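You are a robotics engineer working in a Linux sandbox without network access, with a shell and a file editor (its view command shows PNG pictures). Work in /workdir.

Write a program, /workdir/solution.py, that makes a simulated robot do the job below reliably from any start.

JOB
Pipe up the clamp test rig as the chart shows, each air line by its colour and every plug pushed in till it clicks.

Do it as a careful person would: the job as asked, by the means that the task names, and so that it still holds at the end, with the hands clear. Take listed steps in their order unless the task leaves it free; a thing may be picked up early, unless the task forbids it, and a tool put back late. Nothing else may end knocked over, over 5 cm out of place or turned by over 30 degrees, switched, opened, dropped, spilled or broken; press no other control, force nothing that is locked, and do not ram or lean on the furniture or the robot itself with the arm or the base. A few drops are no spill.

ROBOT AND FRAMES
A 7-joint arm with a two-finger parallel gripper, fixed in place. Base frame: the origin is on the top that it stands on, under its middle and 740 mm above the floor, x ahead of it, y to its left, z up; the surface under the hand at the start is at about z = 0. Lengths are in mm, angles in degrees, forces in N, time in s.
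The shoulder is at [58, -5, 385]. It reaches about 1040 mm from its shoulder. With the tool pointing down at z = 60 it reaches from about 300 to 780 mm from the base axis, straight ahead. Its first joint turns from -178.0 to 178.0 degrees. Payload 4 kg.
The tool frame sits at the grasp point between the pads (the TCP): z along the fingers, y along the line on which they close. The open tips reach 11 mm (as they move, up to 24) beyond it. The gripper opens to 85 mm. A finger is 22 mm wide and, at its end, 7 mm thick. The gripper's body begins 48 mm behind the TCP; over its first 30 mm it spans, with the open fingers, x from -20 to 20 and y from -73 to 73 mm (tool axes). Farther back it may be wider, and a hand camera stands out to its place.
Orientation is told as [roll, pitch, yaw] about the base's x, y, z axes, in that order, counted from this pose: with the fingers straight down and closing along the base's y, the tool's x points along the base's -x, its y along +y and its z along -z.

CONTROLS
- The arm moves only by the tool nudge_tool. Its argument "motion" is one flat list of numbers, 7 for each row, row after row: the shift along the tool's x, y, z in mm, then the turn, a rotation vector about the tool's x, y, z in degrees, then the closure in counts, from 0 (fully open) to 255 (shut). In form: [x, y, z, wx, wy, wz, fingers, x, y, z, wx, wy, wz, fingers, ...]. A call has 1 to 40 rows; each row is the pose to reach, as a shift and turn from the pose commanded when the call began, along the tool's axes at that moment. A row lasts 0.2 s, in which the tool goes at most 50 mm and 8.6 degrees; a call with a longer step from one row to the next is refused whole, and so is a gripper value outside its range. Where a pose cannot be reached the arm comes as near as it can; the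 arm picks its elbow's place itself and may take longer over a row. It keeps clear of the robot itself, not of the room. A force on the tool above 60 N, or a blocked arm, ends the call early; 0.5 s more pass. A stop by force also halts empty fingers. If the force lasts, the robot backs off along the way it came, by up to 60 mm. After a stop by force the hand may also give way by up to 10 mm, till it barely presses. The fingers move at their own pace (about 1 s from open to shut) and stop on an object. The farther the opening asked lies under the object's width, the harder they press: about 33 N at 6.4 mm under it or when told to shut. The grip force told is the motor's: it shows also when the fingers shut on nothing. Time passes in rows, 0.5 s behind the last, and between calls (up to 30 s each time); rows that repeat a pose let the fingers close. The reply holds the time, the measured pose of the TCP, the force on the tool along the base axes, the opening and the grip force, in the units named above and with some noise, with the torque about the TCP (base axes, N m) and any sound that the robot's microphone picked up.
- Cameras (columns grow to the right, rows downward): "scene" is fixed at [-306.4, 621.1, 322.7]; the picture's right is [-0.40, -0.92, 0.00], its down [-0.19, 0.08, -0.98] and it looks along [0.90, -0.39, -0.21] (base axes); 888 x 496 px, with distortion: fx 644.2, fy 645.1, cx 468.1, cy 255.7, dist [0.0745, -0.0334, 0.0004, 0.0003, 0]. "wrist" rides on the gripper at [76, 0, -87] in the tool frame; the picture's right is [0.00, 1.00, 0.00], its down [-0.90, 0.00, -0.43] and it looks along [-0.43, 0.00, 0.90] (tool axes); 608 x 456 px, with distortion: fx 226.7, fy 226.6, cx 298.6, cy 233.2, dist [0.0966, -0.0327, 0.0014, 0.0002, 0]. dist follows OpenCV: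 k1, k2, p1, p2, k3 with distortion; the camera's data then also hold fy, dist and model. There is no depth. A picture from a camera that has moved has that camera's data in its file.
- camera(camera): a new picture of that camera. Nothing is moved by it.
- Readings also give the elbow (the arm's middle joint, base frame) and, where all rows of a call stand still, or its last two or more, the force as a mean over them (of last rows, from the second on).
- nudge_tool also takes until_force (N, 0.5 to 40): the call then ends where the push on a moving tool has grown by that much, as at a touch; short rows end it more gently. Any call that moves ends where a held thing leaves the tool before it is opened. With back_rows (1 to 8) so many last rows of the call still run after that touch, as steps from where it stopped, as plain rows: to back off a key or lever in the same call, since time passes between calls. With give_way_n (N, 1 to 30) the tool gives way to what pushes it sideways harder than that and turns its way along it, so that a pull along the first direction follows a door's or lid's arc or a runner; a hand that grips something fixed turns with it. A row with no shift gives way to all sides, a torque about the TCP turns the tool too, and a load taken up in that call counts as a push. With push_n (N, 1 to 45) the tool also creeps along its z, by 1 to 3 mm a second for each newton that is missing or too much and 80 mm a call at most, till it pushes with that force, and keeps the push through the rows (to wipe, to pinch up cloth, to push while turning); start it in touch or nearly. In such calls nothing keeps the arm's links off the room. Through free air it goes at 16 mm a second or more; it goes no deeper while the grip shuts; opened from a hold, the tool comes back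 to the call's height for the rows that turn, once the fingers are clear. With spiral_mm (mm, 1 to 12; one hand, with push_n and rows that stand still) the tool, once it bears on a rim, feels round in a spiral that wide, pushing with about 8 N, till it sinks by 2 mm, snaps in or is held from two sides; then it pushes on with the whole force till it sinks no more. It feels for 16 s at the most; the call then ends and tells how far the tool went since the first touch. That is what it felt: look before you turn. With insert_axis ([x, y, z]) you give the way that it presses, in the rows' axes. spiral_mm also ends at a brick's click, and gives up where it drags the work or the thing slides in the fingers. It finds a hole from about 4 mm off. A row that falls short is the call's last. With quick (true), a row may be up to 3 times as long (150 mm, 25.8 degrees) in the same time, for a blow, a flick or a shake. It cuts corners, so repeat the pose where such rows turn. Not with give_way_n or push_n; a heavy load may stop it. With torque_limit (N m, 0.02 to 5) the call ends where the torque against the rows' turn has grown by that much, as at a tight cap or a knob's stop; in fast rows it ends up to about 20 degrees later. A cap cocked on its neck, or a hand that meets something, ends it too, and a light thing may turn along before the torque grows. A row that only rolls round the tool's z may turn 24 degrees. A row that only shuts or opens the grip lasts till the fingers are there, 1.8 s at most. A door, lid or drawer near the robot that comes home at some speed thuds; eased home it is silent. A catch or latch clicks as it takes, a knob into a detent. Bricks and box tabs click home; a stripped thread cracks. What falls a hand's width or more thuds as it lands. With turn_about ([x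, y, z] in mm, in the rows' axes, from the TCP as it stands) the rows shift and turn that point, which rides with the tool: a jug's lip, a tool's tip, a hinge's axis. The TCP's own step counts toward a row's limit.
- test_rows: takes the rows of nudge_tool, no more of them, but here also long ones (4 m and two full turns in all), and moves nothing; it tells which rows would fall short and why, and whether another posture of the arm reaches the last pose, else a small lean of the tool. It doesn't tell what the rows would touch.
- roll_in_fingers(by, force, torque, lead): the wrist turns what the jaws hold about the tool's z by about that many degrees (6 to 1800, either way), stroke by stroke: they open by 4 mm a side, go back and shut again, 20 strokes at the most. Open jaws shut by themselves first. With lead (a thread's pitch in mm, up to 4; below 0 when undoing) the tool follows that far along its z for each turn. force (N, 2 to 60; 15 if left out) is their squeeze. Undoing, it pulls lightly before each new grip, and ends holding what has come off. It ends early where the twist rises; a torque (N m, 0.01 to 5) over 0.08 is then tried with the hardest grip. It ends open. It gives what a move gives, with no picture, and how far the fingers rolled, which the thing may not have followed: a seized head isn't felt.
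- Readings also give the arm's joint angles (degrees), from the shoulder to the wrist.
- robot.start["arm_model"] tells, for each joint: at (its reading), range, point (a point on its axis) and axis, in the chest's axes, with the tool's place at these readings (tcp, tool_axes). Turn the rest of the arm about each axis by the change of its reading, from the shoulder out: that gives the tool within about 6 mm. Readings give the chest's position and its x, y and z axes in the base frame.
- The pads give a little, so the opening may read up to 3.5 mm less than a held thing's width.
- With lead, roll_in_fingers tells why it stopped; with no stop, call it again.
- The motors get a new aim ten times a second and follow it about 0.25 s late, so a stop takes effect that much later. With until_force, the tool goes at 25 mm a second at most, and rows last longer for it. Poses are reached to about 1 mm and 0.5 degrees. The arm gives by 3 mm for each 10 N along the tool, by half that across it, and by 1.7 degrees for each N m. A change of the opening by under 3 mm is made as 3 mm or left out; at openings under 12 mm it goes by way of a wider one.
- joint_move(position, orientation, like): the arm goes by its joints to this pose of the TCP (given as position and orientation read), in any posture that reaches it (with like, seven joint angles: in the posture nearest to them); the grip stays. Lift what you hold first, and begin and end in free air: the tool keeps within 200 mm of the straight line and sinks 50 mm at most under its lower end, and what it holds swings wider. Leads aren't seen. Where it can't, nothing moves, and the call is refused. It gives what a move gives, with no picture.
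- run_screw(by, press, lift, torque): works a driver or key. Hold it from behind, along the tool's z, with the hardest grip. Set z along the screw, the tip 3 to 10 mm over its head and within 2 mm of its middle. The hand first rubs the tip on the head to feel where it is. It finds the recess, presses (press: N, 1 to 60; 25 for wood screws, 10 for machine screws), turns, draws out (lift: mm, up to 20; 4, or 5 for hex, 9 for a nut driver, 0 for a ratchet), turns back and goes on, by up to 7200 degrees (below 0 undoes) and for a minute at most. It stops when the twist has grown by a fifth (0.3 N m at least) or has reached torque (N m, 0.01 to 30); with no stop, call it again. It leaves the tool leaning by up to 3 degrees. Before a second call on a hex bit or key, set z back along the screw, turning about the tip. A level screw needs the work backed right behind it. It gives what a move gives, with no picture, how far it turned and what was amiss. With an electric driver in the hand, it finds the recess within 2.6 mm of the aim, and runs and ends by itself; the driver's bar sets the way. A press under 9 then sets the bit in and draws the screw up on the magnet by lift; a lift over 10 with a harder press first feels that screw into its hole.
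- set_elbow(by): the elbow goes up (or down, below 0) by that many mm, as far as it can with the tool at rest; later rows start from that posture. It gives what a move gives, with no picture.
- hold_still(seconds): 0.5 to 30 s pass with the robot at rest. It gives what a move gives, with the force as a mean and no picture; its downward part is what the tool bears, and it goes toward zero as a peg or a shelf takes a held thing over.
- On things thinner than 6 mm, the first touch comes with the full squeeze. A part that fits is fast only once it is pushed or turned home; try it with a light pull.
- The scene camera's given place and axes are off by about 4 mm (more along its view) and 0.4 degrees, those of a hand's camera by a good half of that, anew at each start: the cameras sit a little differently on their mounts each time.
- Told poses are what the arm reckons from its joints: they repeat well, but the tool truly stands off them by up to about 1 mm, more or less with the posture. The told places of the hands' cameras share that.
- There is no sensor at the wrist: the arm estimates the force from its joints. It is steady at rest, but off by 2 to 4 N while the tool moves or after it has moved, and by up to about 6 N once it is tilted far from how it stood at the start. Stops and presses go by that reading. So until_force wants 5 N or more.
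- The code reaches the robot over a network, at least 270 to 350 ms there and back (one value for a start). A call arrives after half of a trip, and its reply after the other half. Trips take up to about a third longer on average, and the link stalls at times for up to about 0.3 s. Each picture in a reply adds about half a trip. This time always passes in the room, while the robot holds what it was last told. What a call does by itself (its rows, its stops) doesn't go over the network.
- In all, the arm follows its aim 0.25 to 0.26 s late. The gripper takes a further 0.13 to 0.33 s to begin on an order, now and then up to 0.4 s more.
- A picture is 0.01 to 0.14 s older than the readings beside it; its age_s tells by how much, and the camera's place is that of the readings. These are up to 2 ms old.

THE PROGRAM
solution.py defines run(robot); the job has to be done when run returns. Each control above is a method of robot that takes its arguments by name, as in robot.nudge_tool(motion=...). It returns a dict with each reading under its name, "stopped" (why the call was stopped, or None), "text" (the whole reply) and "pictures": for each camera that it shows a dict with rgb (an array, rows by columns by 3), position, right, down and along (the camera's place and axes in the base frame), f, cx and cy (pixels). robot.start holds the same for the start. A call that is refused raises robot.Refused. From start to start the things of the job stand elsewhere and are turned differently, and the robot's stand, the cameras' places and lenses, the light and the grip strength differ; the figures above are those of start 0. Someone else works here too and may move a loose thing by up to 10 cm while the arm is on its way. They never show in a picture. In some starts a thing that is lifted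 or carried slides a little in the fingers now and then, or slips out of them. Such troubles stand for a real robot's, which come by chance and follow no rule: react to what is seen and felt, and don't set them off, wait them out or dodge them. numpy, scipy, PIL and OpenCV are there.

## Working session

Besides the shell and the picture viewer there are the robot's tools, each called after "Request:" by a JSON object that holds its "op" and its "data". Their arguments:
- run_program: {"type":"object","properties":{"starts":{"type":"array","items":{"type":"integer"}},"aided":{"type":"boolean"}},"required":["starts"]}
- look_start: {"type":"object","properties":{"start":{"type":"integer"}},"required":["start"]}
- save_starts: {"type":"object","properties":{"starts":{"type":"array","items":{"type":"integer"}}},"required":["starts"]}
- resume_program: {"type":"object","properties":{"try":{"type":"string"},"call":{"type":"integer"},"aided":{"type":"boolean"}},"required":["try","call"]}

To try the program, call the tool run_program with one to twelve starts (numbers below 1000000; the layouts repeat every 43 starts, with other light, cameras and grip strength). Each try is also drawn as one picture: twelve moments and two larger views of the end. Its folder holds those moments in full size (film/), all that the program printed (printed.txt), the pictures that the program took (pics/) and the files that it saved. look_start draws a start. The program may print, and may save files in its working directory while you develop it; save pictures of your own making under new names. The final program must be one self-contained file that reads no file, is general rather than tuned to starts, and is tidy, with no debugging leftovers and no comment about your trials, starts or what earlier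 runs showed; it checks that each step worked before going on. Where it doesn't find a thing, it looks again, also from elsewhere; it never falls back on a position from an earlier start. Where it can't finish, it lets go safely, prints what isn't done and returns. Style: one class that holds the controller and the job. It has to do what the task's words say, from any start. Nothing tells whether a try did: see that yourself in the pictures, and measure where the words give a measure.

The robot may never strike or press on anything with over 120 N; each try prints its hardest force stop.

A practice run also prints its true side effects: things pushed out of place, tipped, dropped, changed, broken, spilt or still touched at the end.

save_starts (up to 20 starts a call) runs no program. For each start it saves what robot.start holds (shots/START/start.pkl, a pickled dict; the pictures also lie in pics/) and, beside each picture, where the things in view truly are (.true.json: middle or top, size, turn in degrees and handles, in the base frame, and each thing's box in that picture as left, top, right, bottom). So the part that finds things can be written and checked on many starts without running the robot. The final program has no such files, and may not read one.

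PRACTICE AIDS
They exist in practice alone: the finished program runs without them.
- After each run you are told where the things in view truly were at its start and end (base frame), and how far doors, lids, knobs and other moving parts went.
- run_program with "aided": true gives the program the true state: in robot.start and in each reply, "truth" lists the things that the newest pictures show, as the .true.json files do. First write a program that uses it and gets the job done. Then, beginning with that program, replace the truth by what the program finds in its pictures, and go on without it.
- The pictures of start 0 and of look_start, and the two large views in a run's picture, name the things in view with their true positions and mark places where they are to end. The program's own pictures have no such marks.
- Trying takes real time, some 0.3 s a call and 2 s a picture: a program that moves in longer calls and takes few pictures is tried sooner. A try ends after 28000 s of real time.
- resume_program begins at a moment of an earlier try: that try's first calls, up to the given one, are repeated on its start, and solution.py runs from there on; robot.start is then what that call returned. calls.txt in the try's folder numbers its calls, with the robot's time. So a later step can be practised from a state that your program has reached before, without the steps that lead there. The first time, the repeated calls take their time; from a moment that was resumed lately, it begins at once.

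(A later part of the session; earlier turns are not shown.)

```bash
cd /workdir && ls && wc -l core.py dev.py && cat -n core.py | sed -n 1,420p
```

```text
ba0.py
base.py
coarse.py
core.py
dev.py
dev1.py
ih.py
inhand.py
lay.py
mont.py
pics
rigs.pkl
runs
sheet.py
shots
solution.py
start0
tc.py
tv.py
view
vis.py
  751 core.py
   80 dev.py
  831 total
     1	"""Pipes up the clamp test rig: reads the chart, finds the air lines and clicks each plug into its port.
     2	
     3	The job is planned in the rig's frame: u runs along the rig towards the robot's side, n out of the rig's
     4	face and z up. A hand pose is [u, n, z, heading, lean, roll]: the heading is the way that a held plug
     5	points, with the hand camera behind it; lean swings the fingers forwards and roll to the side.
     6	"""
     7	from types import SimpleNamespace
     8	
     9	import cv2
    10	import numpy as np
    11	from scipy import interpolate, ndimage, optimize, sparse, spatial
    12	from scipy.spatial.transform import Rotation
    13	
    14	UP = np.array([0.0, 0.0, 1.0])
    15	
    16	# The rig, seen from the front.
    17	PORT_NAMES = ['OUT', 'P', 'A', 'B', 'CLAMP', 'FREE']
    18	PORT_PLACES = np.array([0.0, 150.3, 195.3, 240.3, 317.5, 413.5])
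    19	PORT_HEIGHT = 45.0
    20	SOCKET_FRONT = 1.8
    21	RIG_BOXES = np.array([[[-64, -90, -50], [477, 1, 8]], [[-30, -60, 0], [77, 2, 80]], [[-20, -45, 0], [20, -6, 103]],
    22	                      [[128, -60, 0], [445, 2, 80]], [[165, -30, 0], [225, -6, 96]]], float)
    23	BENCH_EDGE = 255.0
    24	
    25	# The air lines. Hues are (green, warm) against the bench.
    26	HUES = {'blue': (-0.14, -0.95), 'red': (-0.50, 1.0), 'yellow': (0.33, 1.33)}
    27	PLUG_LYING, HOSE_LYING = 8.0, 3.5
    28	PLUG_TIP, PLUG_SEATED = 32.0, 18.0
    29	CELL = 2.0
    30	
    31	# The robot.
    32	SHOULDER = np.array([60.0, 0.0, 385.0])
    33	TOOL_LENGTH, FINGERTIPS = 310.0, 23.8
    34	STAND_BOX = np.array([[[-95, -140, 0], [130, 220, 100]]], float)
    35	MAST_HEADING = 124.0
    36	HAND = np.array([(x * thick + back, y * wide, FINGERTIPS - above) for x in (-1, 0, 1) for y in (-1, 0, 1)
    37	                 for above, wide, thick, back in [(0, 18, 11, 0), (30, 25, 14, 0), (50, 43, 18, 0), (64, 50, 19, 0),
    38	                                                  (78, 57, 20, 0), (96, 64, 22, 0), (104, 25, 25, -80)]])
    39	SHUT = 255
    40	TILTS = sorted(((lean, roll) for lean in (0, -12, 12, -22, 22) for roll in (0, -10, 10, -17, 17, -24, 24)),
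    41	               key=lambda tilt: abs(tilt[0]) + 1.5 * abs(tilt[1]))
    42	ROLLS = [tilt for tilt in TILTS if not tilt[0]]
    43	LEANS = [tilt for tilt in TILTS if not tilt[1]]
    44	CARRY_HEIGHT = 62.0
    45	FACING, ALONG, BACK = 270.0, 360.0, 180.0
    46	
    47	
    48	def unit(heading):
    49	    """Level unit vector(s) for heading(s) in degrees."""
    50	    angle = np.radians(heading)
    51	    return np.stack([np.cos(angle), np.sin(angle), np.zeros_like(angle)], -1)
    52	
    53	
    54	def heading_of(vector, near=0.0):
    55	    """Heading of a vector in degrees, within half a turn of `near`."""
    56	    heading = np.degrees(np.arctan2(vector[..., 1], vector[..., 0]))
    57	    return near + (heading - near + 180) % 360 - 180
    58	
    59	
    60	def tool_axes(pose):
    61	    """The ways that a held plug and the fingers point at a hand pose."""
    62	    lean, roll = np.radians(pose[4:6])
    63	    ahead = unit(pose[3]) * np.cos(lean) + UP * np.sin(lean)
    64	    down = unit(pose[3]) * np.sin(lean) - UP * np.cos(lean)
    65	    return ahead, down * np.cos(roll) + unit(pose[3] + 90) * np.sin(roll)
    66	
    67	
    68	def hand_pose(point, heading, tilt, held=(0, 0)):
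    69	    """The hand pose that brings a point, held so far ahead of and below the TCP, to `point`."""
    70	    pose = np.r_[point, heading, tilt].astype(float)
    71	    pose[:3] -= np.array(held[:2]) @ tool_axes(pose)
    72	    return pose
    73	
    74	
    75	def closure_for(opening):
    76	    return round((85.3 - opening) / 0.337)
    77	
    78	
    79	def box_gap(points, boxes):
    80	    """The least distance between points and boxes; below zero inside."""
    81	    return np.maximum(boxes[:, 0] - points[:, None], points[:, None] - boxes[:, 1]).max(-1).min()
    82	
    83	
    84	def strip_gap(points, middle, heading, behind, ahead, half_width):
    85	    """The least distance, seen from above, between points and a strip that runs along a heading."""
    86	    along, across = ((points - middle) @ unit(np.array([heading, heading + 90])).T).T
    87	    return np.max([-behind - along, along - ahead, np.abs(across) - half_width], 0).min(initial=100)
    88	
    89	
    90	def view_of(picture, fix=(0, 0, 0, 0, 0, 0)):
    91	    """A picture with its camera, shifted and turned on its mount by `fix`."""
    92	    axes = np.array([picture['right'], picture['down'], picture['along']], float)
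    93	    return SimpleNamespace(
    94	        rgb=np.asarray(picture['rgb']),
    95	        place=np.array(picture['position'], float) + np.array(fix[:3]) @ axes,
    96	        axes=Rotation.from_rotvec(fix[3:], degrees=True).as_matrix() @ axes,
    97	        focal=np.array([picture['f'], picture.get('fy', picture['f'])]),
    98	        centre=np.array([picture['cx'], picture['cy']]),
    99	        dist=np.array(picture.get('dist', np.zeros(5)), float))
   100	
   101	
   102	def project(view, points):
   103	    """Pixels of points; far outside the picture for points that the camera cannot see."""
   104	    seen = (np.asarray(points, float) - view.place) @ view.axes.T
   105	    depth = np.maximum(seen[..., 2], 1e-3)
   106	    x, y = seen[..., 0] / depth, seen[..., 1] / depth
   107	    r2 = x * x + y * y
   108	    k1, k2, p1, p2, k3 = view.dist
   109	    gain = 1 + r2 * (k1 + r2 * (k2 + r2 * k3))
   110	    bent = np.stack([x * gain + 2 * p1 * x * y + p2 * (r2 + 2 * x * x),
   111	                     y * gain + p1 * (r2 + 2 * y * y) + 2 * p2 * x * y], -1)
   112	    return np.where((r2 < 2.6)[..., None], bent * view.focal + view.centre, -1e4)
   113	
   114	
   115	def sample(view, image, points):
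   116	    """What an image of the view holds at a two-dimensional array of points."""
   117	    return cv2.remap(image, project(view, points).astype(np.float32), None, cv2.INTER_LINEAR)
   118	
   119	
   120	def chroma(rgb):
   121	    """Lightness, greenness and warmth of each pixel; the last two do not change in shade."""
   122	    red, green, blue = np.moveaxis(np.log(rgb.astype(np.float32) + 8), -1, 0)
   123	    return np.stack([(red + green + blue) / 3, green - (red + blue) / 2, red - blue], -1)
   124	
   125	
   126	def rig_pattern():
   127	    """Points (s, n, z) on and around the rig, with weights for how green and how light they look."""
   128	    groups = [(np.arange(-60, 480, 25), [14], 0, 1.6, 0), ([-85, 495], [-20, 0], 0, 1, 0),
   129	              ([-50, -38, 42, 60, 80, 100, 118, 278, 450, 465], [-6], 8, -1, -1.5),
   130	              (np.arange(-55, 470, 35), [0], 4, -0.5, -1),
   131	              ([-15, 15, 140, 172, 218, 250, 317, 413], [0], 24, -1, 0.5), ([172, 218], [0], 45, -1, 1),
   132	              ([145, 195, 245, 317, 413], [-12], 78, -1, 2), ([355, 375], [-12], 66, 0, 2),
   133	              ([0], [-26], 95, -1, -3)]
   134	    pattern = np.array([(s, n, z, green, light) for along, out, z, green, light in groups
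   135	                        for s in along for n in out], float)
   136	    pattern[:, 3:] -= pattern[:, 3:].mean(0)
   137	    return pattern
   138	
   139	
   140	def rig_guesses(view, cell=5):
   141	    """The likeliest places (x, y, heading) of the rig's middle in a picture, best first."""
   142	    light, green, warm = cv2.split(chroma(cv2.GaussianBlur(view.rgb, (0, 0), 0.8)))
   143	    bench = (green > 0.13) & (green < 0.4) & (np.abs(warm) < 0.6)
   144	    if not bench.any():
   145	        return []
   146	    features = np.dstack([np.clip((green - 0.08) / 0.08, 0, 1) * (np.abs(warm) < 0.8),
   147	                          np.clip((light - np.median(light[bench])) / 0.45, -1, 1)]).astype(np.float32)
   148	    pattern, steps, pad = rig_pattern(), np.arange(-1200.0, 1200, cell), 300 // cell + 1
   149	    ground = np.dstack([*np.meshgrid(steps, steps), np.zeros((len(steps), len(steps)))])
   150	    layers = {z: cv2.split(sample(view, features, ground + z * UP)) for z in set(pattern[:, 2])}
   151	    size, found = len(steps) - 2 * pad, []
   152	    for heading in np.arange(0, 360, 2.5):
   153	        score = np.zeros((size, size), np.float32)
   154	        for s, n, z, *weights in pattern:
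   155	            offset = (s - PORT_PLACES[-1] / 2) * unit(heading) + n * unit(heading - 90)
   156	            i, j = np.round(offset[:2] / cell).astype(int) + pad
   157	            for layer, weight in zip(layers[z], weights):
   158	                cv2.scaleAdd(layer[j:j + size, i:i + size], weight, score, score)
   159	        j, i = np.unravel_index(score.argmax(), score.shape)
   160	        found.append((score[j, i], np.array([steps[i + pad], steps[j + pad], heading])))
   161	    guesses = []
   162	    for _, guess in sorted(found, key=lambda item: -item[0]):
   163	        if all(np.linalg.norm(guess[:2] - other[:2]) > 80 for other in guesses):
   164	            guesses.append(guess)
   165	    return guesses[:2]
   166	
   167	
   168	def sockets_of(rig):
   169	    """The middles of the six sockets in the base frame, for rig place(s) (x, y, heading)."""
   170	    rig = np.asarray(rig, float)[..., None, :]
   171	    middle = np.concatenate([rig[..., :2], np.full_like(rig[..., :1], PORT_HEIGHT)], -1)
   172	    return middle + (PORT_PLACES - PORT_PLACES[-1] / 2)[:, None] * unit(rig[..., 2])
   173	
   174	
   175	def find_sockets(view, rig, slack, cell=0.5):
   176	    """Finds the row of sockets within `slack` mm of a rig place: {port: pixel} for those in sight."""
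   177	    x, y = np.meshgrid(*[np.arange(-11, 11.1, cell)] * 2)
   178	    flats = np.max([np.abs(x * np.cos(a) + y * np.sin(a)) for a in np.radians([0, 60, 120])], 0)
   179	    socket = np.select([np.hypot(x, y) < 3.9, (flats > 5.7) & (flats < 8)], [0.2, 0.55], 1.0)
   180	    socket = cv2.GaussianBlur(socket.astype(np.float32), (0, 0), 0.6 / cell)
   181	    first, along, out = sockets_of(rig)[0], unit(rig[2]), unit(rig[2] - 90)
   182	    margin = np.array([slack + 20, 2 * slack + 20])
   183	    s, z = np.meshgrid(np.arange(-margin[0], PORT_PLACES[-1] + margin[0], cell), np.arange(-margin[1], margin[1], cell))
   184	    face = sample(view, view.rgb.mean(-1, dtype=np.float32), first + s[..., None] * along + z[..., None] * UP)
   185	    match = cv2.matchTemplate(face, socket, cv2.TM_CCOEFF_NORMED)
   186	    corner = 11 - margin
   187	
   188	    shifts = np.arange(-slack, slack + 1, 2.0)
   189	    trials = rig + np.stack(np.meshgrid(shifts, shifts, shifts[::2] / 6), -1).reshape(-1, 3)
   190	    rays = sockets_of(trials) - view.place
   191	    hits = view.place + rays * ((first - view.place) @ out / (rays @ out))[..., None] - first
   192	    cells = (np.stack([hits @ along, hits @ UP], -1) - corner) / cell
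   193	    near = ndimage.maximum_filter(match, 7)
   194	    score = ndimage.map_coordinates(near, [cells[..., 1], cells[..., 0]], order=0).clip(0.3).sum(1)
   195	
   196	    found = {}
   197	    for port, (i, j) in enumerate(np.round(cells[score.argmax()]).astype(int)):
   198	        patch = match[max(j - 8, 0):j + 9, max(i - 8, 0):i + 9]
   199	        if patch.shape == (17, 17) and patch.max() > 0.72:
   200	            dj, di = ndimage.center_of_mass((patch - patch.max() + 0.1).clip(0))
   201	            s, z = corner + cell * np.array([i - 8 + di, j - 8 + dj])
   202	            found[port] = project(view, first + s * along + z * UP)
   203	    return found
   204	
   205	
   206	def fit_rig(sightings, rig):
   207	    """The rig's place and the hand camera's error on its mount that explain the sockets seen."""
   208	    def misses(values):
   209	        sockets = sockets_of(values[:3])
   210	        seen = [project(view_of(picture, values[3:]), sockets[port]) - pixel
   211	                for picture, found in sightings for port, pixel in found.items()]
   212	        return np.concatenate([*seen, values[3:] * 0.3 / np.array([2, 2, 5, 0.3, 0.3, 0.3])])
   213	
   214	    fit = optimize.least_squares(misses, np.r_[rig, np.zeros(6)], loss='soft_l1', f_scale=0.5)
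   215	    return fit.x[:3], fit.x[3:], np.median(np.abs(fit.fun[:-6]))
   216	
   217	
   218	def colour_masks(rgb, bench):
   219	    """For each line's colour, how much of each pixel has it (0 to 1); `bench` is the bench's own hue."""
   220	    hues = np.array(list(HUES.values()))
   221	    sizes = np.linalg.norm(hues, axis=1)
   222	    along = (chroma(rgb)[..., 1:] - bench) @ (hues.T / sizes)
   223	    shares = np.clip((along / sizes - 0.1) / 0.7, 0, 1) * (along == along.max(-1, keepdims=True))
   224	    return {colour: shares[..., k].astype(np.float32) for k, colour in enumerate(HUES)}
   225	
   226	
   227	def read_chart(view):
   228	    """Which two ports each colour joins, from the order of the upright strokes on the chart; or None."""
   229	    u, up = np.meshgrid(np.arange(-340.0, 700, CELL), np.arange(-70.0, 300, CELL))
   230	    sheet = np.dstack([u, -215 - 0.5 * up, 0.87 * up])
   231	    light, green, _ = cv2.split(chroma(sample(view, view.rgb, sheet)))
   232	    layers = {colour: sample(view, mask, sheet) for colour, mask in view.masks.items()}
   233	    paper = (light > np.percentile(light, 90) - 0.5) & (green < view.bench[0] - 0.07) & (sum(layers.values()) < 0.3)
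   234	    on_paper = np.roll(paper, 7, 1) & np.roll(paper, -7, 1)
   235	    ends = []
   236	    for colour, layer in layers.items():
   237	        strokes = ndimage.binary_opening((layer > 0.5) & on_paper, np.ones((8, 1)))
   238	        if strokes.sum() < 40:
   239	            return None
   240	        ends += [(place, colour) for place in np.percentile(u[strokes], [10, 90])]
   241	    ends.sort()
   242	    if np.diff([place for place, _ in ends]).min() < 20:
   243	        return None
   244	    return {colour: [port for port, end in enumerate(ends) if end[1] == colour] for colour in HUES}
   245	
   246	
   247	def plug_match(view, colour, middles, aheads):
   248	    """How well the picture shows a sleeve of this colour at each of these middles and directions (-1 to 1)."""
   249	    t, y = [grid.ravel() for grid in np.meshgrid(np.arange(-29.0, 18, 2), np.arange(-11.25, 12, 1.5))]
   250	    radius = np.interp(t, [-17, -10], [3, 7.5])
   251	    wanted = (np.tanh(radius - np.abs(y)) + 1) * (np.tanh(10 - t) + 1)
   252	    tops = view.place - middles
   253	    tops = tops - aheads * (tops * aheads).sum(-1, keepdims=True)
   254	    tops /= np.linalg.norm(tops, axis=-1, keepdims=True)
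   255	    skin = np.column_stack([t, y, np.sqrt(np.maximum(radius ** 2 - y ** 2, 0))])
   256	    seen = sample(view, view.masks[colour], middles[:, None] + skin @ np.stack([aheads, np.cross(aheads, tops), tops], 1))
   257	    seen = seen - seen.mean(1, keepdims=True)
   258	    return seen @ (wanted - wanted.mean()) / (wanted.std() * len(t) * (seen.std(1) + 0.02))
   259	
   260	
   261	def search(score, start, reach):
   262	    """Maximises a score of three values on ever finer grids; gives the values and their score."""
   263	    best = np.array(start, float)
   264	    grid = np.stack(np.meshgrid(*[np.linspace(-1, 1, 7)] * 3), -1).reshape(-1, 3)
   265	    for scale in (1, 0.4, 0.16, 0.06):
   266	        trials = best + grid * reach * scale
   267	        scores = score(trials)
   268	        best = trials[scores.argmax()]
   269	    return best, scores.max()
   270	
   271	
   272	def fit_plug(view, colour, point, heading):
   273	    """The plug that lies on the bench about here: its sleeve's middle and its heading; or None."""
   274	    def score(trials):
   275	        middles = np.column_stack([trials[:, :2], np.full(len(trials), PLUG_LYING)])
   276	        return plug_match(view, colour, middles, unit(trials[:, 2]))
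   277	
   278	    best, match = search(score, [point[0], point[1], heading], [8, 8, 30])
   279	    return SimpleNamespace(middle=np.r_[best[:2], PLUG_LYING], heading=best[2], match=match) if match > 0.7 else None
   280	
   281	
   282	def trace(own, others):
   283	    """The cells along the longest run of a colour, which may dip under the other lines; or None."""
   284	    solid = cv2.GaussianBlur(own, (0, 0), 0.8) > 0.45
   285	    parts, count = ndimage.label(solid, np.ones((3, 3)))
   286	    sizes = np.bincount(parts.ravel()) * (np.arange(count + 1) > 0)
   287	    if sizes.max() < 30:
   288	        return None
   289	    solid = sizes[parts] >= 10
   290	    cells = np.argwhere(ndimage.binary_dilation(solid | (others > 0.4), iterations=3))
   291	    cost = (1 / (0.03 + cv2.GaussianBlur(own + 0.15 * others, (0, 0), 1.2)))[tuple(cells.T)]
   292	    pairs = spatial.cKDTree(cells).query_pairs(2.3, output_type='ndarray')
   293	    weights = np.linalg.norm(cells[pairs[:, 0]] - cells[pairs[:, 1]], axis=1) * cost[pairs].mean(1)
   294	    graph = sparse.csr_matrix((weights, pairs.T), (len(cells), len(cells)))
   295	    end = np.argmax(sizes[parts[tuple(cells.T)]])
   296	    for _ in range(2):
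   297	        costs, before = sparse.csgraph.dijkstra(graph, False, end, True)
   298	        end = np.argmax(np.where(solid[tuple(cells.T)] & np.isfinite(costs), costs, -1))
   299	    chain = [end]
   300	    while before[chain[-1]] >= 0:
   301	        chain.append(before[chain[-1]])
   302	    return cells[chain]
   303	
   304	
   305	def find_lines(view):
   306	    """Each air line in a picture from above: its path in even steps, its lying plugs and how much of it is covered."""
   307	    u, n = np.meshgrid(np.arange(-320.0, 740, CELL), np.arange(-70.0, 300, CELL))
   308	    ground = np.dstack([u, n, np.full(u.shape, 5.0)])
   309	    free = (n > -16) | (u < -80) | (u > 495)
   310	    layers = {colour: sample(view, mask, ground) * free for colour, mask in view.masks.items()}
   311	    lines = {}
   312	    for colour, own in layers.items():
   313	        others = sum(layers.values()) - own
   314	        cells = trace(own, others)
   315	        if cells is None:
   316	            continue
   317	        cells = tuple(cells.T)
   318	        arcs = np.r_[0, np.cumsum(np.linalg.norm(np.diff(ground[cells], axis=0), axis=1))]
   319	        if arcs[-1] < 30:
   320	            continue
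   321	        path = interpolate.interp1d(arcs, ground[cells], axis=0)(np.arange(0, arcs[-1], CELL))
   322	        path = ndimage.gaussian_filter1d(path, 2, axis=0, mode='nearest')
   323	        plugs = [fit_plug(view, colour, way[5], heading_of(way[3] - way[min(18, len(way) - 1)]))
   324	                 for way in (path, path[::-1])]
   325	        lines[colour] = SimpleNamespace(path=path, plugs=plugs, covered=(others[cells] > own[cells]).sum(),
   326	                                        body=ground[own > 0.5])
   327	    return lines
   328	
   329	
   330	def bodies(lines, but):
   331	    """The points that the lines of the other colours cover."""
   332	    return np.vstack([line.body for colour, line in lines.items() if colour != but] + [np.zeros((0, 3))])
   333	
   334	
   335	class Piper:
   336	    """Drives the arm and does the job."""
   337	
   338	    def __init__(self, robot):
   339	        self.robot = robot
   340	        self.reading = robot.start
   341	        self.closure = 0
   342	        self.fix = np.zeros(6)
   343	        self.origin, self.axes = np.zeros(3), np.eye(3)
   344	        self.aim = self.measured()
   345	        self.bench = None
   346	        self.piping, self.lengths, self.misses = {}, {}, []
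   347	        self.clicked, self.draws = dict.fromkeys(HUES, 0), dict.fromkeys(HUES, 0)
   348	
   349	    # Frames
   350	
   351	    def set_rig(self, rig):
   352	        """Lays the working frame on the rig, with u running towards the robot's side."""
   353	        sockets, along, out = sockets_of(rig), unit(rig[2]), unit(rig[2] - 90)
   354	        self.names, self.boxes = PORT_NAMES, RIG_BOXES
   355	        if (SHOULDER - sockets.mean(0)) @ along < 0:
   356	            sockets, along, self.names = sockets[::-1], -along, PORT_NAMES[::-1]
   357	            self.boxes = np.sort(RIG_BOXES * [-1, 1, 1] + [PORT_PLACES[-1], 0, 0], axis=1)
   358	        self.axes = np.array([along, out, UP])
   359	        self.origin = sockets[0] - SOCKET_FRONT * out - PORT_HEIGHT * UP
   360	        self.ports = (sockets - self.origin) @ along
   361	        self.shoulder = self.axes @ (SHOULDER - self.origin)
   362	
   363	    def measured(self):
   364	        """The tool's place and axes in the base frame, as last read."""
   365	        turn = Rotation.from_euler('xyz', self.reading['orientation'], degrees=True).as_matrix()
   366	        return np.array(self.reading['position'], float), turn @ np.diag([-1.0, 1.0, -1.0])
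   367	
   368	    def to_base(self, pose):
   369	        ahead, down = np.array(tool_axes(pose)) @ self.axes
   370	        return self.origin + pose[:3] @ self.axes, np.column_stack([-ahead, np.cross(ahead, down), down])
   371	
   372	    def to_pose(self, place, turn):
   373	        """The hand pose of a tool frame, its heading counted as the wrist is now wound."""
   374	        point, ahead, down = self.axes @ (place - self.origin), -self.axes @ turn[:, 0], self.axes @ turn[:, 2]
   375	        joints = self.reading['joint angles']
   376	        wound = (joints[6] + joints[4] * np.cos(np.radians(joints[5]))) * np.linalg.det(self.axes)
   377	        heading = heading_of(ahead, self.inwards(point) + wound)
   378	        return np.r_[point, heading, np.degrees(np.arcsin([ahead[2], down @ unit(heading + 90)]))]
   379	
   380	    def inwards(self, point):
   381	        """The heading from a point to the robot: the middle of the wrist's turning range there."""
   382	        return heading_of(self.shoulder - point[:3], FACING)
   383	
   384	    @property
   385	    def pose(self):
   386	        return self.to_pose(*self.measured())
   387	
   388	    # Moving and looking
   389	
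   390	    def go(self, *poses, step=40, hold=0, **options):
   391	        """Moves through the poses in straight lines; tells why it stopped, if it did."""
   392	        way = [self.to_pose(*self.aim)]
   393	        for pose in poses:
   394	            change = np.array(pose, float) - way[-1]
   395	            count = int(max(np.linalg.norm(change[:3]) / step, np.linalg.norm(change[3:]) / 7)) + 1
   396	            way += list(way[-1] + np.outer(np.arange(1, count + 1) / count, change))
   397	        frames = [self.to_base(pose) for pose in way[1:] + way[-1:] * hold]
   398	        for first in range(0, len(frames), 22):
   399	            place, turn = self.aim
   400	            rows = [[*(turn.T @ (to - place)), *Rotation.from_matrix(turn.T @ axes).as_rotvec(degrees=True), self.closure]
   401	                    for to, axes in frames[first:first + 22]]
   402	            self.reading = self.robot.nudge_tool(motion=np.ravel(rows).tolist(), **options)
   403	            if self.reading['stopped']:
   404	                self.aim = self.measured()
   405	                return self.reading['stopped']
   406	            self.aim = frames[first + len(rows) - 1]
   407	        return None
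   408	
   409	    def move(self, *poses, step=40):
   410	        """Moves through free air and makes sure that the hand has arrived."""
   411	        stopped = self.go(*poses, step=step)
   412	        if stopped:
   413	            raise RuntimeError(stopped)
   414	        miss = self.pose - poses[-1]
   415	        if np.linalg.norm(miss[:3]) > 5 or np.linalg.norm(miss[3:]) > 4:
   416	            self.aim = self.measured()
   417	            raise RuntimeError('the hand fell short of its aim')
   418	
   419	    def travel(self, pose, height=150):
   420	        """Goes to a pose over the top of the rig and the air lines."""
```

```bash
cd /workdir && cat -n core.py | sed -n 420,900p
```

```text
   420	        """Goes to a pose over the top of the rig and the air lines."""
   421	        here, above = self.pose, np.array(pose, float)
   422	        here[2] = max(here[2], height)
   423	        above[2] = max(above[2], height)
   424	        self.move(here, above, pose)
   425	
   426	    def picture(self, camera='wrist'):
   427	        return self.robot.camera(camera=camera)['pictures'][camera]
   428	
   429	    # Finding the rig
   430	
   431	    def find_rig(self):
   432	        """Finds the rig roughly in a wide picture, then exactly by its sockets."""
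   433	        for picture in (self.robot.start['pictures']['scene'], self.robot.start['pictures']['wrist']):
   434	            for guess in rig_guesses(view_of(picture)):
   435	                if self.measure_rig(guess):
   436	                    return
   437	        raise RuntimeError('the rig was not found')
   438	
   439	    def measure_rig(self, rig):
   440	        """Looks at the sockets from several sides, which also calibrates the hand camera."""
   441	        self.set_rig(rig)
   442	        self.travel([205, 90, 340, FACING, 0, 0], height=340)
   443	        sightings, slack = [], 48
   444	        for pose in ([205, 90, 210, FACING, 20, 0], [310, 70, 140, FACING - 40, 20, 0],
   445	                     [170, 70, 140, FACING + 40, 20, 0], [330, 50, 115, FACING, 20, 0],
   446	                     [110, 50, 115, FACING, 20, 0]):
   447	            self.move(pose)
   448	            picture = self.picture()
   449	            found = find_sockets(view_of(picture, self.fix), rig, slack)
   450	            if not sightings and len(found) < 4:
   451	                return False
   452	            sightings.append((picture, found))
   453	            rig, self.fix, miss = fit_rig(sightings, rig)
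   454	            self.set_rig(rig)
   455	            slack = 8
   456	        return miss < 0.8 and sum(len(found) for _, found in sightings) >= 12
   457	
   458	    def look(self):
   459	        """A picture from the hand, placed in the working frame and sorted by colour."""
   460	        view = view_of(self.picture(), self.fix)
   461	        view.place, view.axes = self.axes @ (view.place - self.origin), view.axes @ self.axes.T
   462	        if self.bench is None:
   463	            u, n = np.meshgrid(np.arange(0.0, 420, 4), np.arange(20.0, 200, 4))
   464	            self.bench = np.median(chroma(sample(view, view.rgb, np.dstack([u, n, 0 * u]))), axis=(0, 1))[1:]
   465	        view.bench, view.masks = self.bench, colour_masks(view.rgb, self.bench)
   466	        return view
   467	
   468	    # What the arm can do
   469	
   470	    def overreach(self, pose):
   471	        """By how much a pose is beyond what the arm can do, or too near the mast on its stand."""
   472	        wrist = pose[:3] - TOOL_LENGTH * tool_axes(pose)[1] - self.shoulder
   473	        stretch = np.linalg.norm(wrist)
   474	        excess = [275 - stretch, stretch - 705, abs(pose[3] - self.inwards(pose)) - 160,
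   475	                  3 * (heading_of(wrist @ self.axes) - (MAST_HEADING - 32))]
   476	        return np.clip(excess, 0, None).sum()
   477	
   478	    def crowding(self, pose):
   479	        """By how much the hand comes too near the rig or the robot's stand at a pose."""
   480	        ahead, down = tool_axes(pose)
   481	        points = pose[:3] + HAND @ np.array([ahead, np.cross(ahead, down), down])
   482	        return max(0, 5 - box_gap(points, self.boxes)) + max(0, 10 - box_gap(self.origin + points @ self.axes, STAND_BOX))
   483	
   484	    def easiest(self, point, heading, held=(0, 0), tilts=TILTS):
   485	        """The least tilted hand pose that can bring a held point there."""
   486	        poses = [hand_pose(point, heading, tilt, held) for tilt in tilts]
   487	        return min(poses, key=lambda pose: 10 * (self.overreach(pose) + self.crowding(pose)) + np.abs(pose[4:]).sum())
   488	
   489	    # Taking hold
   490	
   491	    def fingers(self, closure):
   492	        """Opens or shuts the fingers with the hand at rest; gives the opening."""
   493	        self.closure = closure
   494	        self.go(self.to_pose(*self.aim), hold=1)
   495	        return self.reading['gripper_width']
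   496	
   497	    def best_grip(self, lines, colour, end):
   498	        """The best way to take hold of a line at or near the end that lies by this point."""
   499	        line = lines[colour]
   500	        side = np.argmin(np.linalg.norm(line.path[[0, -1]] - end, axis=1))
   501	        path, plug = line.path[::-1] if side else line.path, line.plugs[side]
   502	        others = bodies(lines, colour)
   503	        holds = [(plug.middle, plug.heading, 0, opening) for opening in (28, 22)] if plug else []
   504	        holds += [(np.r_[path[k, :2], HOSE_LYING], heading_of(path[k - 5] - path[k + 5]), k * CELL - 10, 15)
   505	                  for k in range(22 if plug else 6, min(len(path) - 6, 110), 3) if path[k, 1] < BENCH_EDGE - 12]
   506	        grips = []
   507	        for point, heading, behind, opening in holds:
   508	            clear = strip_gap(others, point, heading, 11, 11, opening / 2 + 7) > 1.5
   509	            if not clear and (behind or opening > 22):
   510	                continue
   511	            cost = (30 + 0.4 * behind if behind else 28 - opening) + 70 * (not clear)
   512	            cost += 50 * sum(np.linalg.norm(point[:2] - miss[:2]) < 12 for miss in self.misses)
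   513	            for flipped in (0, 180):
   514	                for tilt in TILTS if not behind else LEANS:
   515	                    lean, roll = np.radians(np.abs(tilt))
   516	                    depth = (point[2] - 0.8 - (opening / 2 + 7) * np.sin(roll) - 11 * np.sin(lean)) / np.cos(roll)
   517	                    held = (0, FINGERTIPS - depth)
   518	                    pose = hand_pose(point, heading_of(unit(heading + flipped), self.inwards(point)), tilt, held)
   519	                    if self.overreach(pose) + self.crowding(pose) == 0:
   520	                        square = not (behind or flipped or any(tilt)) and clear
   521	                        grips.append(SimpleNamespace(
   522	                            cost=cost + 2 * np.abs(tilt).sum() + flipped / 9, pose=pose, point=point, held=held,
   523	                            opening=opening, behind=behind, flipped=flipped, end=path[0],
   524	                            square=square and strip_gap(others, point, heading, 25, PLUG_TIP, 5) > 0))
   525	                        break
   526	        if not grips:
   527	            raise RuntimeError(f'there is no way to take hold of the {colour} line')
   528	        return min(grips, key=lambda grip: grip.cost)
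   529	
   530	    def take(self, lines, colour, end):
   531	        """Takes hold of a line by or near one end, after a close look at the place."""
   532	        grip = self.best_grip(lines, colour, end)
   533	        self.closure = closure_for(grip.opening)
   534	        over = grip.point + 20 * unit(grip.pose[3])
   535	        self.travel(self.easiest(np.r_[over[:2], 135], grip.pose[3]))
   536	        close = find_lines(self.look())
   537	        if colour not in close:
   538	            raise RuntimeError(f'the {colour} line has moved')
   539	        planned, grip = grip, self.best_grip(close, colour, grip.end)
   540	        if np.linalg.norm(grip.end - planned.end) > 25:
   541	            if np.linalg.norm(grip.point - planned.point) > 25 or not planned.behind:
   542	                raise RuntimeError(f'the {colour} line has moved')
   543	            grip.behind = planned.behind
   544	        self.misses.append(grip.point)
   545	
   546	        self.closure = closure_for(grip.opening)
   547	        down = np.r_[tool_axes(grip.pose)[1], 0, 0, 0]
   548	        self.move(grip.pose - 105 * down, grip.pose - 22 * down)
   549	        self.settle(grip.pose - 22 * down)
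   550	        self.go(grip.pose, step=5, until_force=10)
   551	        short = self.pose[2] - grip.pose[2]
   552	        if short > (8 if not grip.behind else 3):
   553	            raise RuntimeError('the fingers came down on something')
   554	        width = self.fingers(SHUT)
   555	        if not (2 < width < 11 if grip.behind else 11 < width < 21):
   556	            raise RuntimeError(f'the fingers did not close on the {colour} line')
   557	        grip.square = grip.square and short < 3
   558	        grip.held = (0, self.pose[2] - PLUG_LYING) if grip.square else grip.held
   559	
   560	        here = self.pose
   561	        if here[5] ** 2 > 25 and here[1] < 70:
   562	            here[1:3] = 70, here[2] + 2
   563	            self.move(here, step=15)
   564	        self.move(here + [0, 0, CARRY_HEIGHT - PLUG_LYING, 0, 0, 0], step=15)
   565	        if self.reading['gripper_width'] < width - 3:
   566	            raise RuntimeError(f'the {colour} line slipped out')
   567	        self.misses.pop()
   568	        return grip
   569	
   570	    def settle(self, pose):
   571	        """Takes out what is left of the hand's error at a pose in free air."""
   572	        miss = pose - self.pose
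   573	        if np.linalg.norm(miss[:3]) > 0.7:
   574	            self.go(self.to_pose(*self.aim) + np.r_[miss[:3], 0, 0, 0])
   575	
   576	    def lay(self, grip, spot, heading):
   577	        """Puts the held line down so that its plug lies at this spot."""
   578	        point = spot - grip.behind * unit(heading)
   579	        heading = heading_of(unit(heading + grip.flipped), self.inwards(point))
   580	        pose = self.easiest(np.r_[point[:2], grip.point[2]], heading, grip.held)
   581	        lean, roll = np.radians(np.abs(pose[4:]))
   582	        pose[2] = FINGERTIPS * np.cos(lean) * np.cos(roll) + 20 * np.sin(roll) + 14 * np.sin(lean) + 2
   583	        self.move(pose + [0, 0, CARRY_HEIGHT - PLUG_LYING, 0, 0, 0], pose + [0, 0, 16, 0, 0, 0], step=25)
   584	        self.go(pose, step=5, until_force=10)
   585	        self.let_go()
   586	
   587	    def let_go(self):
   588	        """Eases any load off the hand, opens the fingers a little and lifts them clear."""
   589	        self.go(self.pose)
   590	        self.fingers(min(self.closure, closure_for(27)))
   591	        here = self.pose
   592	        if here[2] < 135:
   593	            self.go(here - (140 - here[2]) * np.r_[tool_axes(here)[1], 0, 0, 0], step=25)
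   594	
   595	    # Plugging in
   596	
   597	    def in_hand(self, colour, held):
   598	        """Where the held plug is in the fingers: ahead of and below the TCP, and its pitch."""
   599	        view, pose = self.look(), self.pose
   600	        frame = np.array(tool_axes(pose))
   601	
   602	        def score(trials):
   603	            pitch = np.radians(trials[:, 2])
   604	            aheads = np.column_stack([np.cos(pitch), -np.sin(pitch)]) @ frame
   605	            return plug_match(view, colour, pose[:3] + trials[:, :2] @ frame, aheads)
   606	
   607	        return search(score, [*held[:2], 0], [5, 5, 12])
   608	
   609	    def plug_in(self, grip, colour, port, first):
   610	        """Carries the held plug round to a port and pushes it in till it clicks."""
   611	        u, held = self.ports[port], grip.held
   612	        self.in_hand(colour, held)
   613	        turns = [(-5, 78, -70), (-5, 58, -35)] if first else [(70, 100, 45), (15, 62, 15)]
   614	        way = [self.easiest([u + du, n, CARRY_HEIGHT], FACING + turn, held, ROLLS) for du, n, turn in turns]
   615	        tilt = self.easiest([u, PLUG_TIP, PORT_HEIGHT], FACING, held, ROLLS)[4:]
   616	
   617	        def at(n, z=PORT_HEIGHT):
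   618	            return hand_pose([u, n, z], FACING, tilt, held)
   619	
   620	        self.move(*way, at(PLUG_TIP + 16, CARRY_HEIGHT), at(PLUG_TIP + 10), step=20)
   621	        self.in_hand(colour, held)
   622	        self.move(at(PLUG_TIP + 6))
   623	        self.settle(at(PLUG_TIP + 6))
   624	        return self.push_home(at(PLUG_SEATED))
   625	
   626	    def push_home(self, seat):
   627	        """Pushes the held plug towards the hand pose where it would be seated; tells whether it clicked."""
   628	        inwards = np.array([0, -1.0, 0, 0, 0, 0])
   629	
   630	        def clicked():
   631	            return 'snap' in str(self.reading.get('heard'))
   632	
   633	        aim = self.to_pose(*self.aim)
   634	        aim[1] = seat[1]
   635	        self.go(aim, step=3, until_force=9)
   636	        if not clicked() and self.pose[1] - seat[1] > 9:
   637	            self.go(self.pose - 2 * inwards)
   638	            self.go(self.to_pose(*self.aim), hold=2, push_n=25, spiral_mm=6, insert_axis=[-1, 0, 0])
   639	            self.aim = self.measured()
   640	            aim = self.pose
   641	            aim[1] = seat[1]
   642	        if not clicked() and self.pose[1] - seat[1] < 9:
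   643	            self.go(aim + 20 * inwards, step=4, until_force=24)
   644	        done = clicked()
   645	        self.go(self.pose)
   646	        if not done:
   647	            self.go(self.pose - 10 * inwards, step=3)
   648	            done = self.pose[1] - seat[1] < 4
   649	            self.go(self.pose if done else seat - 35 * inwards, step=5)
   650	        return done
   651	
   652	    # The job
   653	
   654	    def survey(self):
   655	        """Finds the lines that are still to be plugged, from above the bench."""
   656	        for pose in ([280, 90, 335, FACING, 0, 0], [380, 130, 335, FACING, 0, 0], [150, 130, 335, FACING, 0, 0]):
   657	            self.closure = closure_for(27)
   658	            self.travel(self.easiest(pose[:3], pose[3]))
   659	            lines = find_lines(self.look())
   660	            if len(lines) == len(HUES):
   661	                break
   662	        for colour, line in lines.items():
   663	            if all(line.plugs):
   664	                self.lengths.setdefault(colour, np.linalg.norm(line.plugs[0].middle - line.plugs[1].middle))
   665	            first = self.ports[self.piping[colour][0]]
   666	            from_port = np.linalg.norm(line.path[[0, -1], :2] - [first, 0], axis=1)
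   667	            if np.argmin(from_port if self.clicked[colour] else line.path[[0, -1], 0]):
   668	                line.path, line.plugs = line.path[::-1], line.plugs[::-1]
   669	        return lines
   670	
   671	    def clearest(self, lines, colour, spots):
   672	        """Of (cost, spot, heading), the cheapest spot where a plug lies clear of the rest and within reach."""
   673	        others = bodies(lines, colour)
   674	
   675	        def total(item):
   676	            cost, spot, heading = item
   677	            pose = hand_pose(spot, heading_of(unit(heading), self.inwards(spot)), (0, 0), (0, 17))
   678	            gap = strip_gap(others, spot, heading, 30, PLUG_TIP, 0)
   679	            return cost + 8 * max(0, 36 - gap) + 10 * self.crowding(pose) + 3 * self.overreach(pose)
   680	
   681	        return min(spots, key=total)[1:]
   682	
   683	    def draw_out(self, lines, colour, waiting):
   684	        """Draws a loose line along the bench until its far plug lies just past its first port."""
   685	        path = lines[colour].path
   686	        u = self.ports[self.piping[colour][0]] + 15 + self.lengths.get(colour, 370)
   687	        spots = [(0.3 * abs(n - path[len(path) // 2:, 1].mean())
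   688	                  + (max(0, 55 - abs(n - 145)) if waiting else 0.5 * abs(n - 110)),
   689	                  np.array([u, n, PLUG_LYING]), ALONG) for n in range(80, 206, 5)]
   690	        self.lay(self.take(lines, colour, path[-1]), *self.clearest(lines, colour, spots))
   691	
   692	    def needs_drawing(self, lines, colour):
   693	        path = lines[colour].path
   694	        return not self.clicked[colour] and (path[0, 0] < self.ports[self.piping[colour][0]] - 25 or path[-1, 1] > 215)
   695	
   696	    def step(self, colour, lines):
   697	        """Does the next thing for a line: draws lines into place, frees a plug or plugs it in."""
   698	        if colour not in lines:
   699	            raise RuntimeError(f'the {colour} line was not found')
   700	        drawn = [other for other in lines if self.needs_drawing(lines, other) and self.draws[other] < 1 + 2 * (other == colour)]
   701	        if drawn and not self.clicked[colour]:
   702	            other = min(drawn, key=lambda other: lines[other].covered)
   703	            self.draw_out(lines, other, other != colour)
   704	            self.draws[other] += 1
   705	            return
   706	
   707	        first, path, length = not self.clicked[colour], lines[colour].path, self.lengths.get(colour, 370)
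   708	        port = self.piping[colour][self.clicked[colour]]
   709	        grip = self.take(lines, colour, path[0 if first else -1])
   710	        if grip.square and self.plug_in(grip, colour, port, first):
   711	            self.clicked[colour] += 1
   712	            self.let_go()
   713	        elif first:
   714	            spots = [(0.4 * abs(n - 100), np.array([path[-1, 0] - 10 - np.sqrt(length ** 2 - (n - path[-1, 1]) ** 2), n, PLUG_LYING]),
   715	                      BACK + 5) for n in range(80, 216, 5)]
   716	            self.lay(grip, *self.clearest(lines, colour, spots))
   717	        else:
   718	            start = np.array([self.ports[self.piping[colour][0]], 10, PLUG_LYING])
   719	            spots = [(2 * abs(angle - 28) + abs(slack - 60) / 2, start + (length - slack) * unit(angle), ALONG + 2 * (angle - 30))
   720	                     for angle in range(20, 42, 2) for slack in (40, 60, 80)]
   721	            self.lay(grip, *self.clearest(lines, colour, spots))
   722	
   723	    def find_piping(self):
   724	        """Reads off the chart which ports each line joins, the one farther from the robot first."""
   725	        self.move([205, 90, 335, FACING, 0, 0])
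   726	        self.look()
   727	        for pose in ([205, -20, 340, FACING, 35, 0], [260, 0, 320, FACING, 40, 0], [150, -40, 360, FACING, 30, 0]):
   728	            self.move(pose)
   729	            self.piping = read_chart(self.look())
   730	            if self.piping:
   731	                return
   732	        raise RuntimeError('the chart could not be read')
   733	
   734	    def work(self):
   735	        self.find_rig()
   736	        self.find_piping()
   737	        for colour in sorted(self.piping, key=self.piping.get):
   738	            for _ in range(14):
   739	                if self.clicked[colour] == 2:
   740	                    break
   741	                try:
   742	                    self.step(colour, self.survey())
   743	                except RuntimeError as trouble:
   744	                    print(f'Trying again: {trouble}.')
   745	                    self.let_go()
   746	        self.survey()
   747	        print(self.clicked)
   748	
   749	
   750	def run(robot):
   751	    Piper(robot).work()
```

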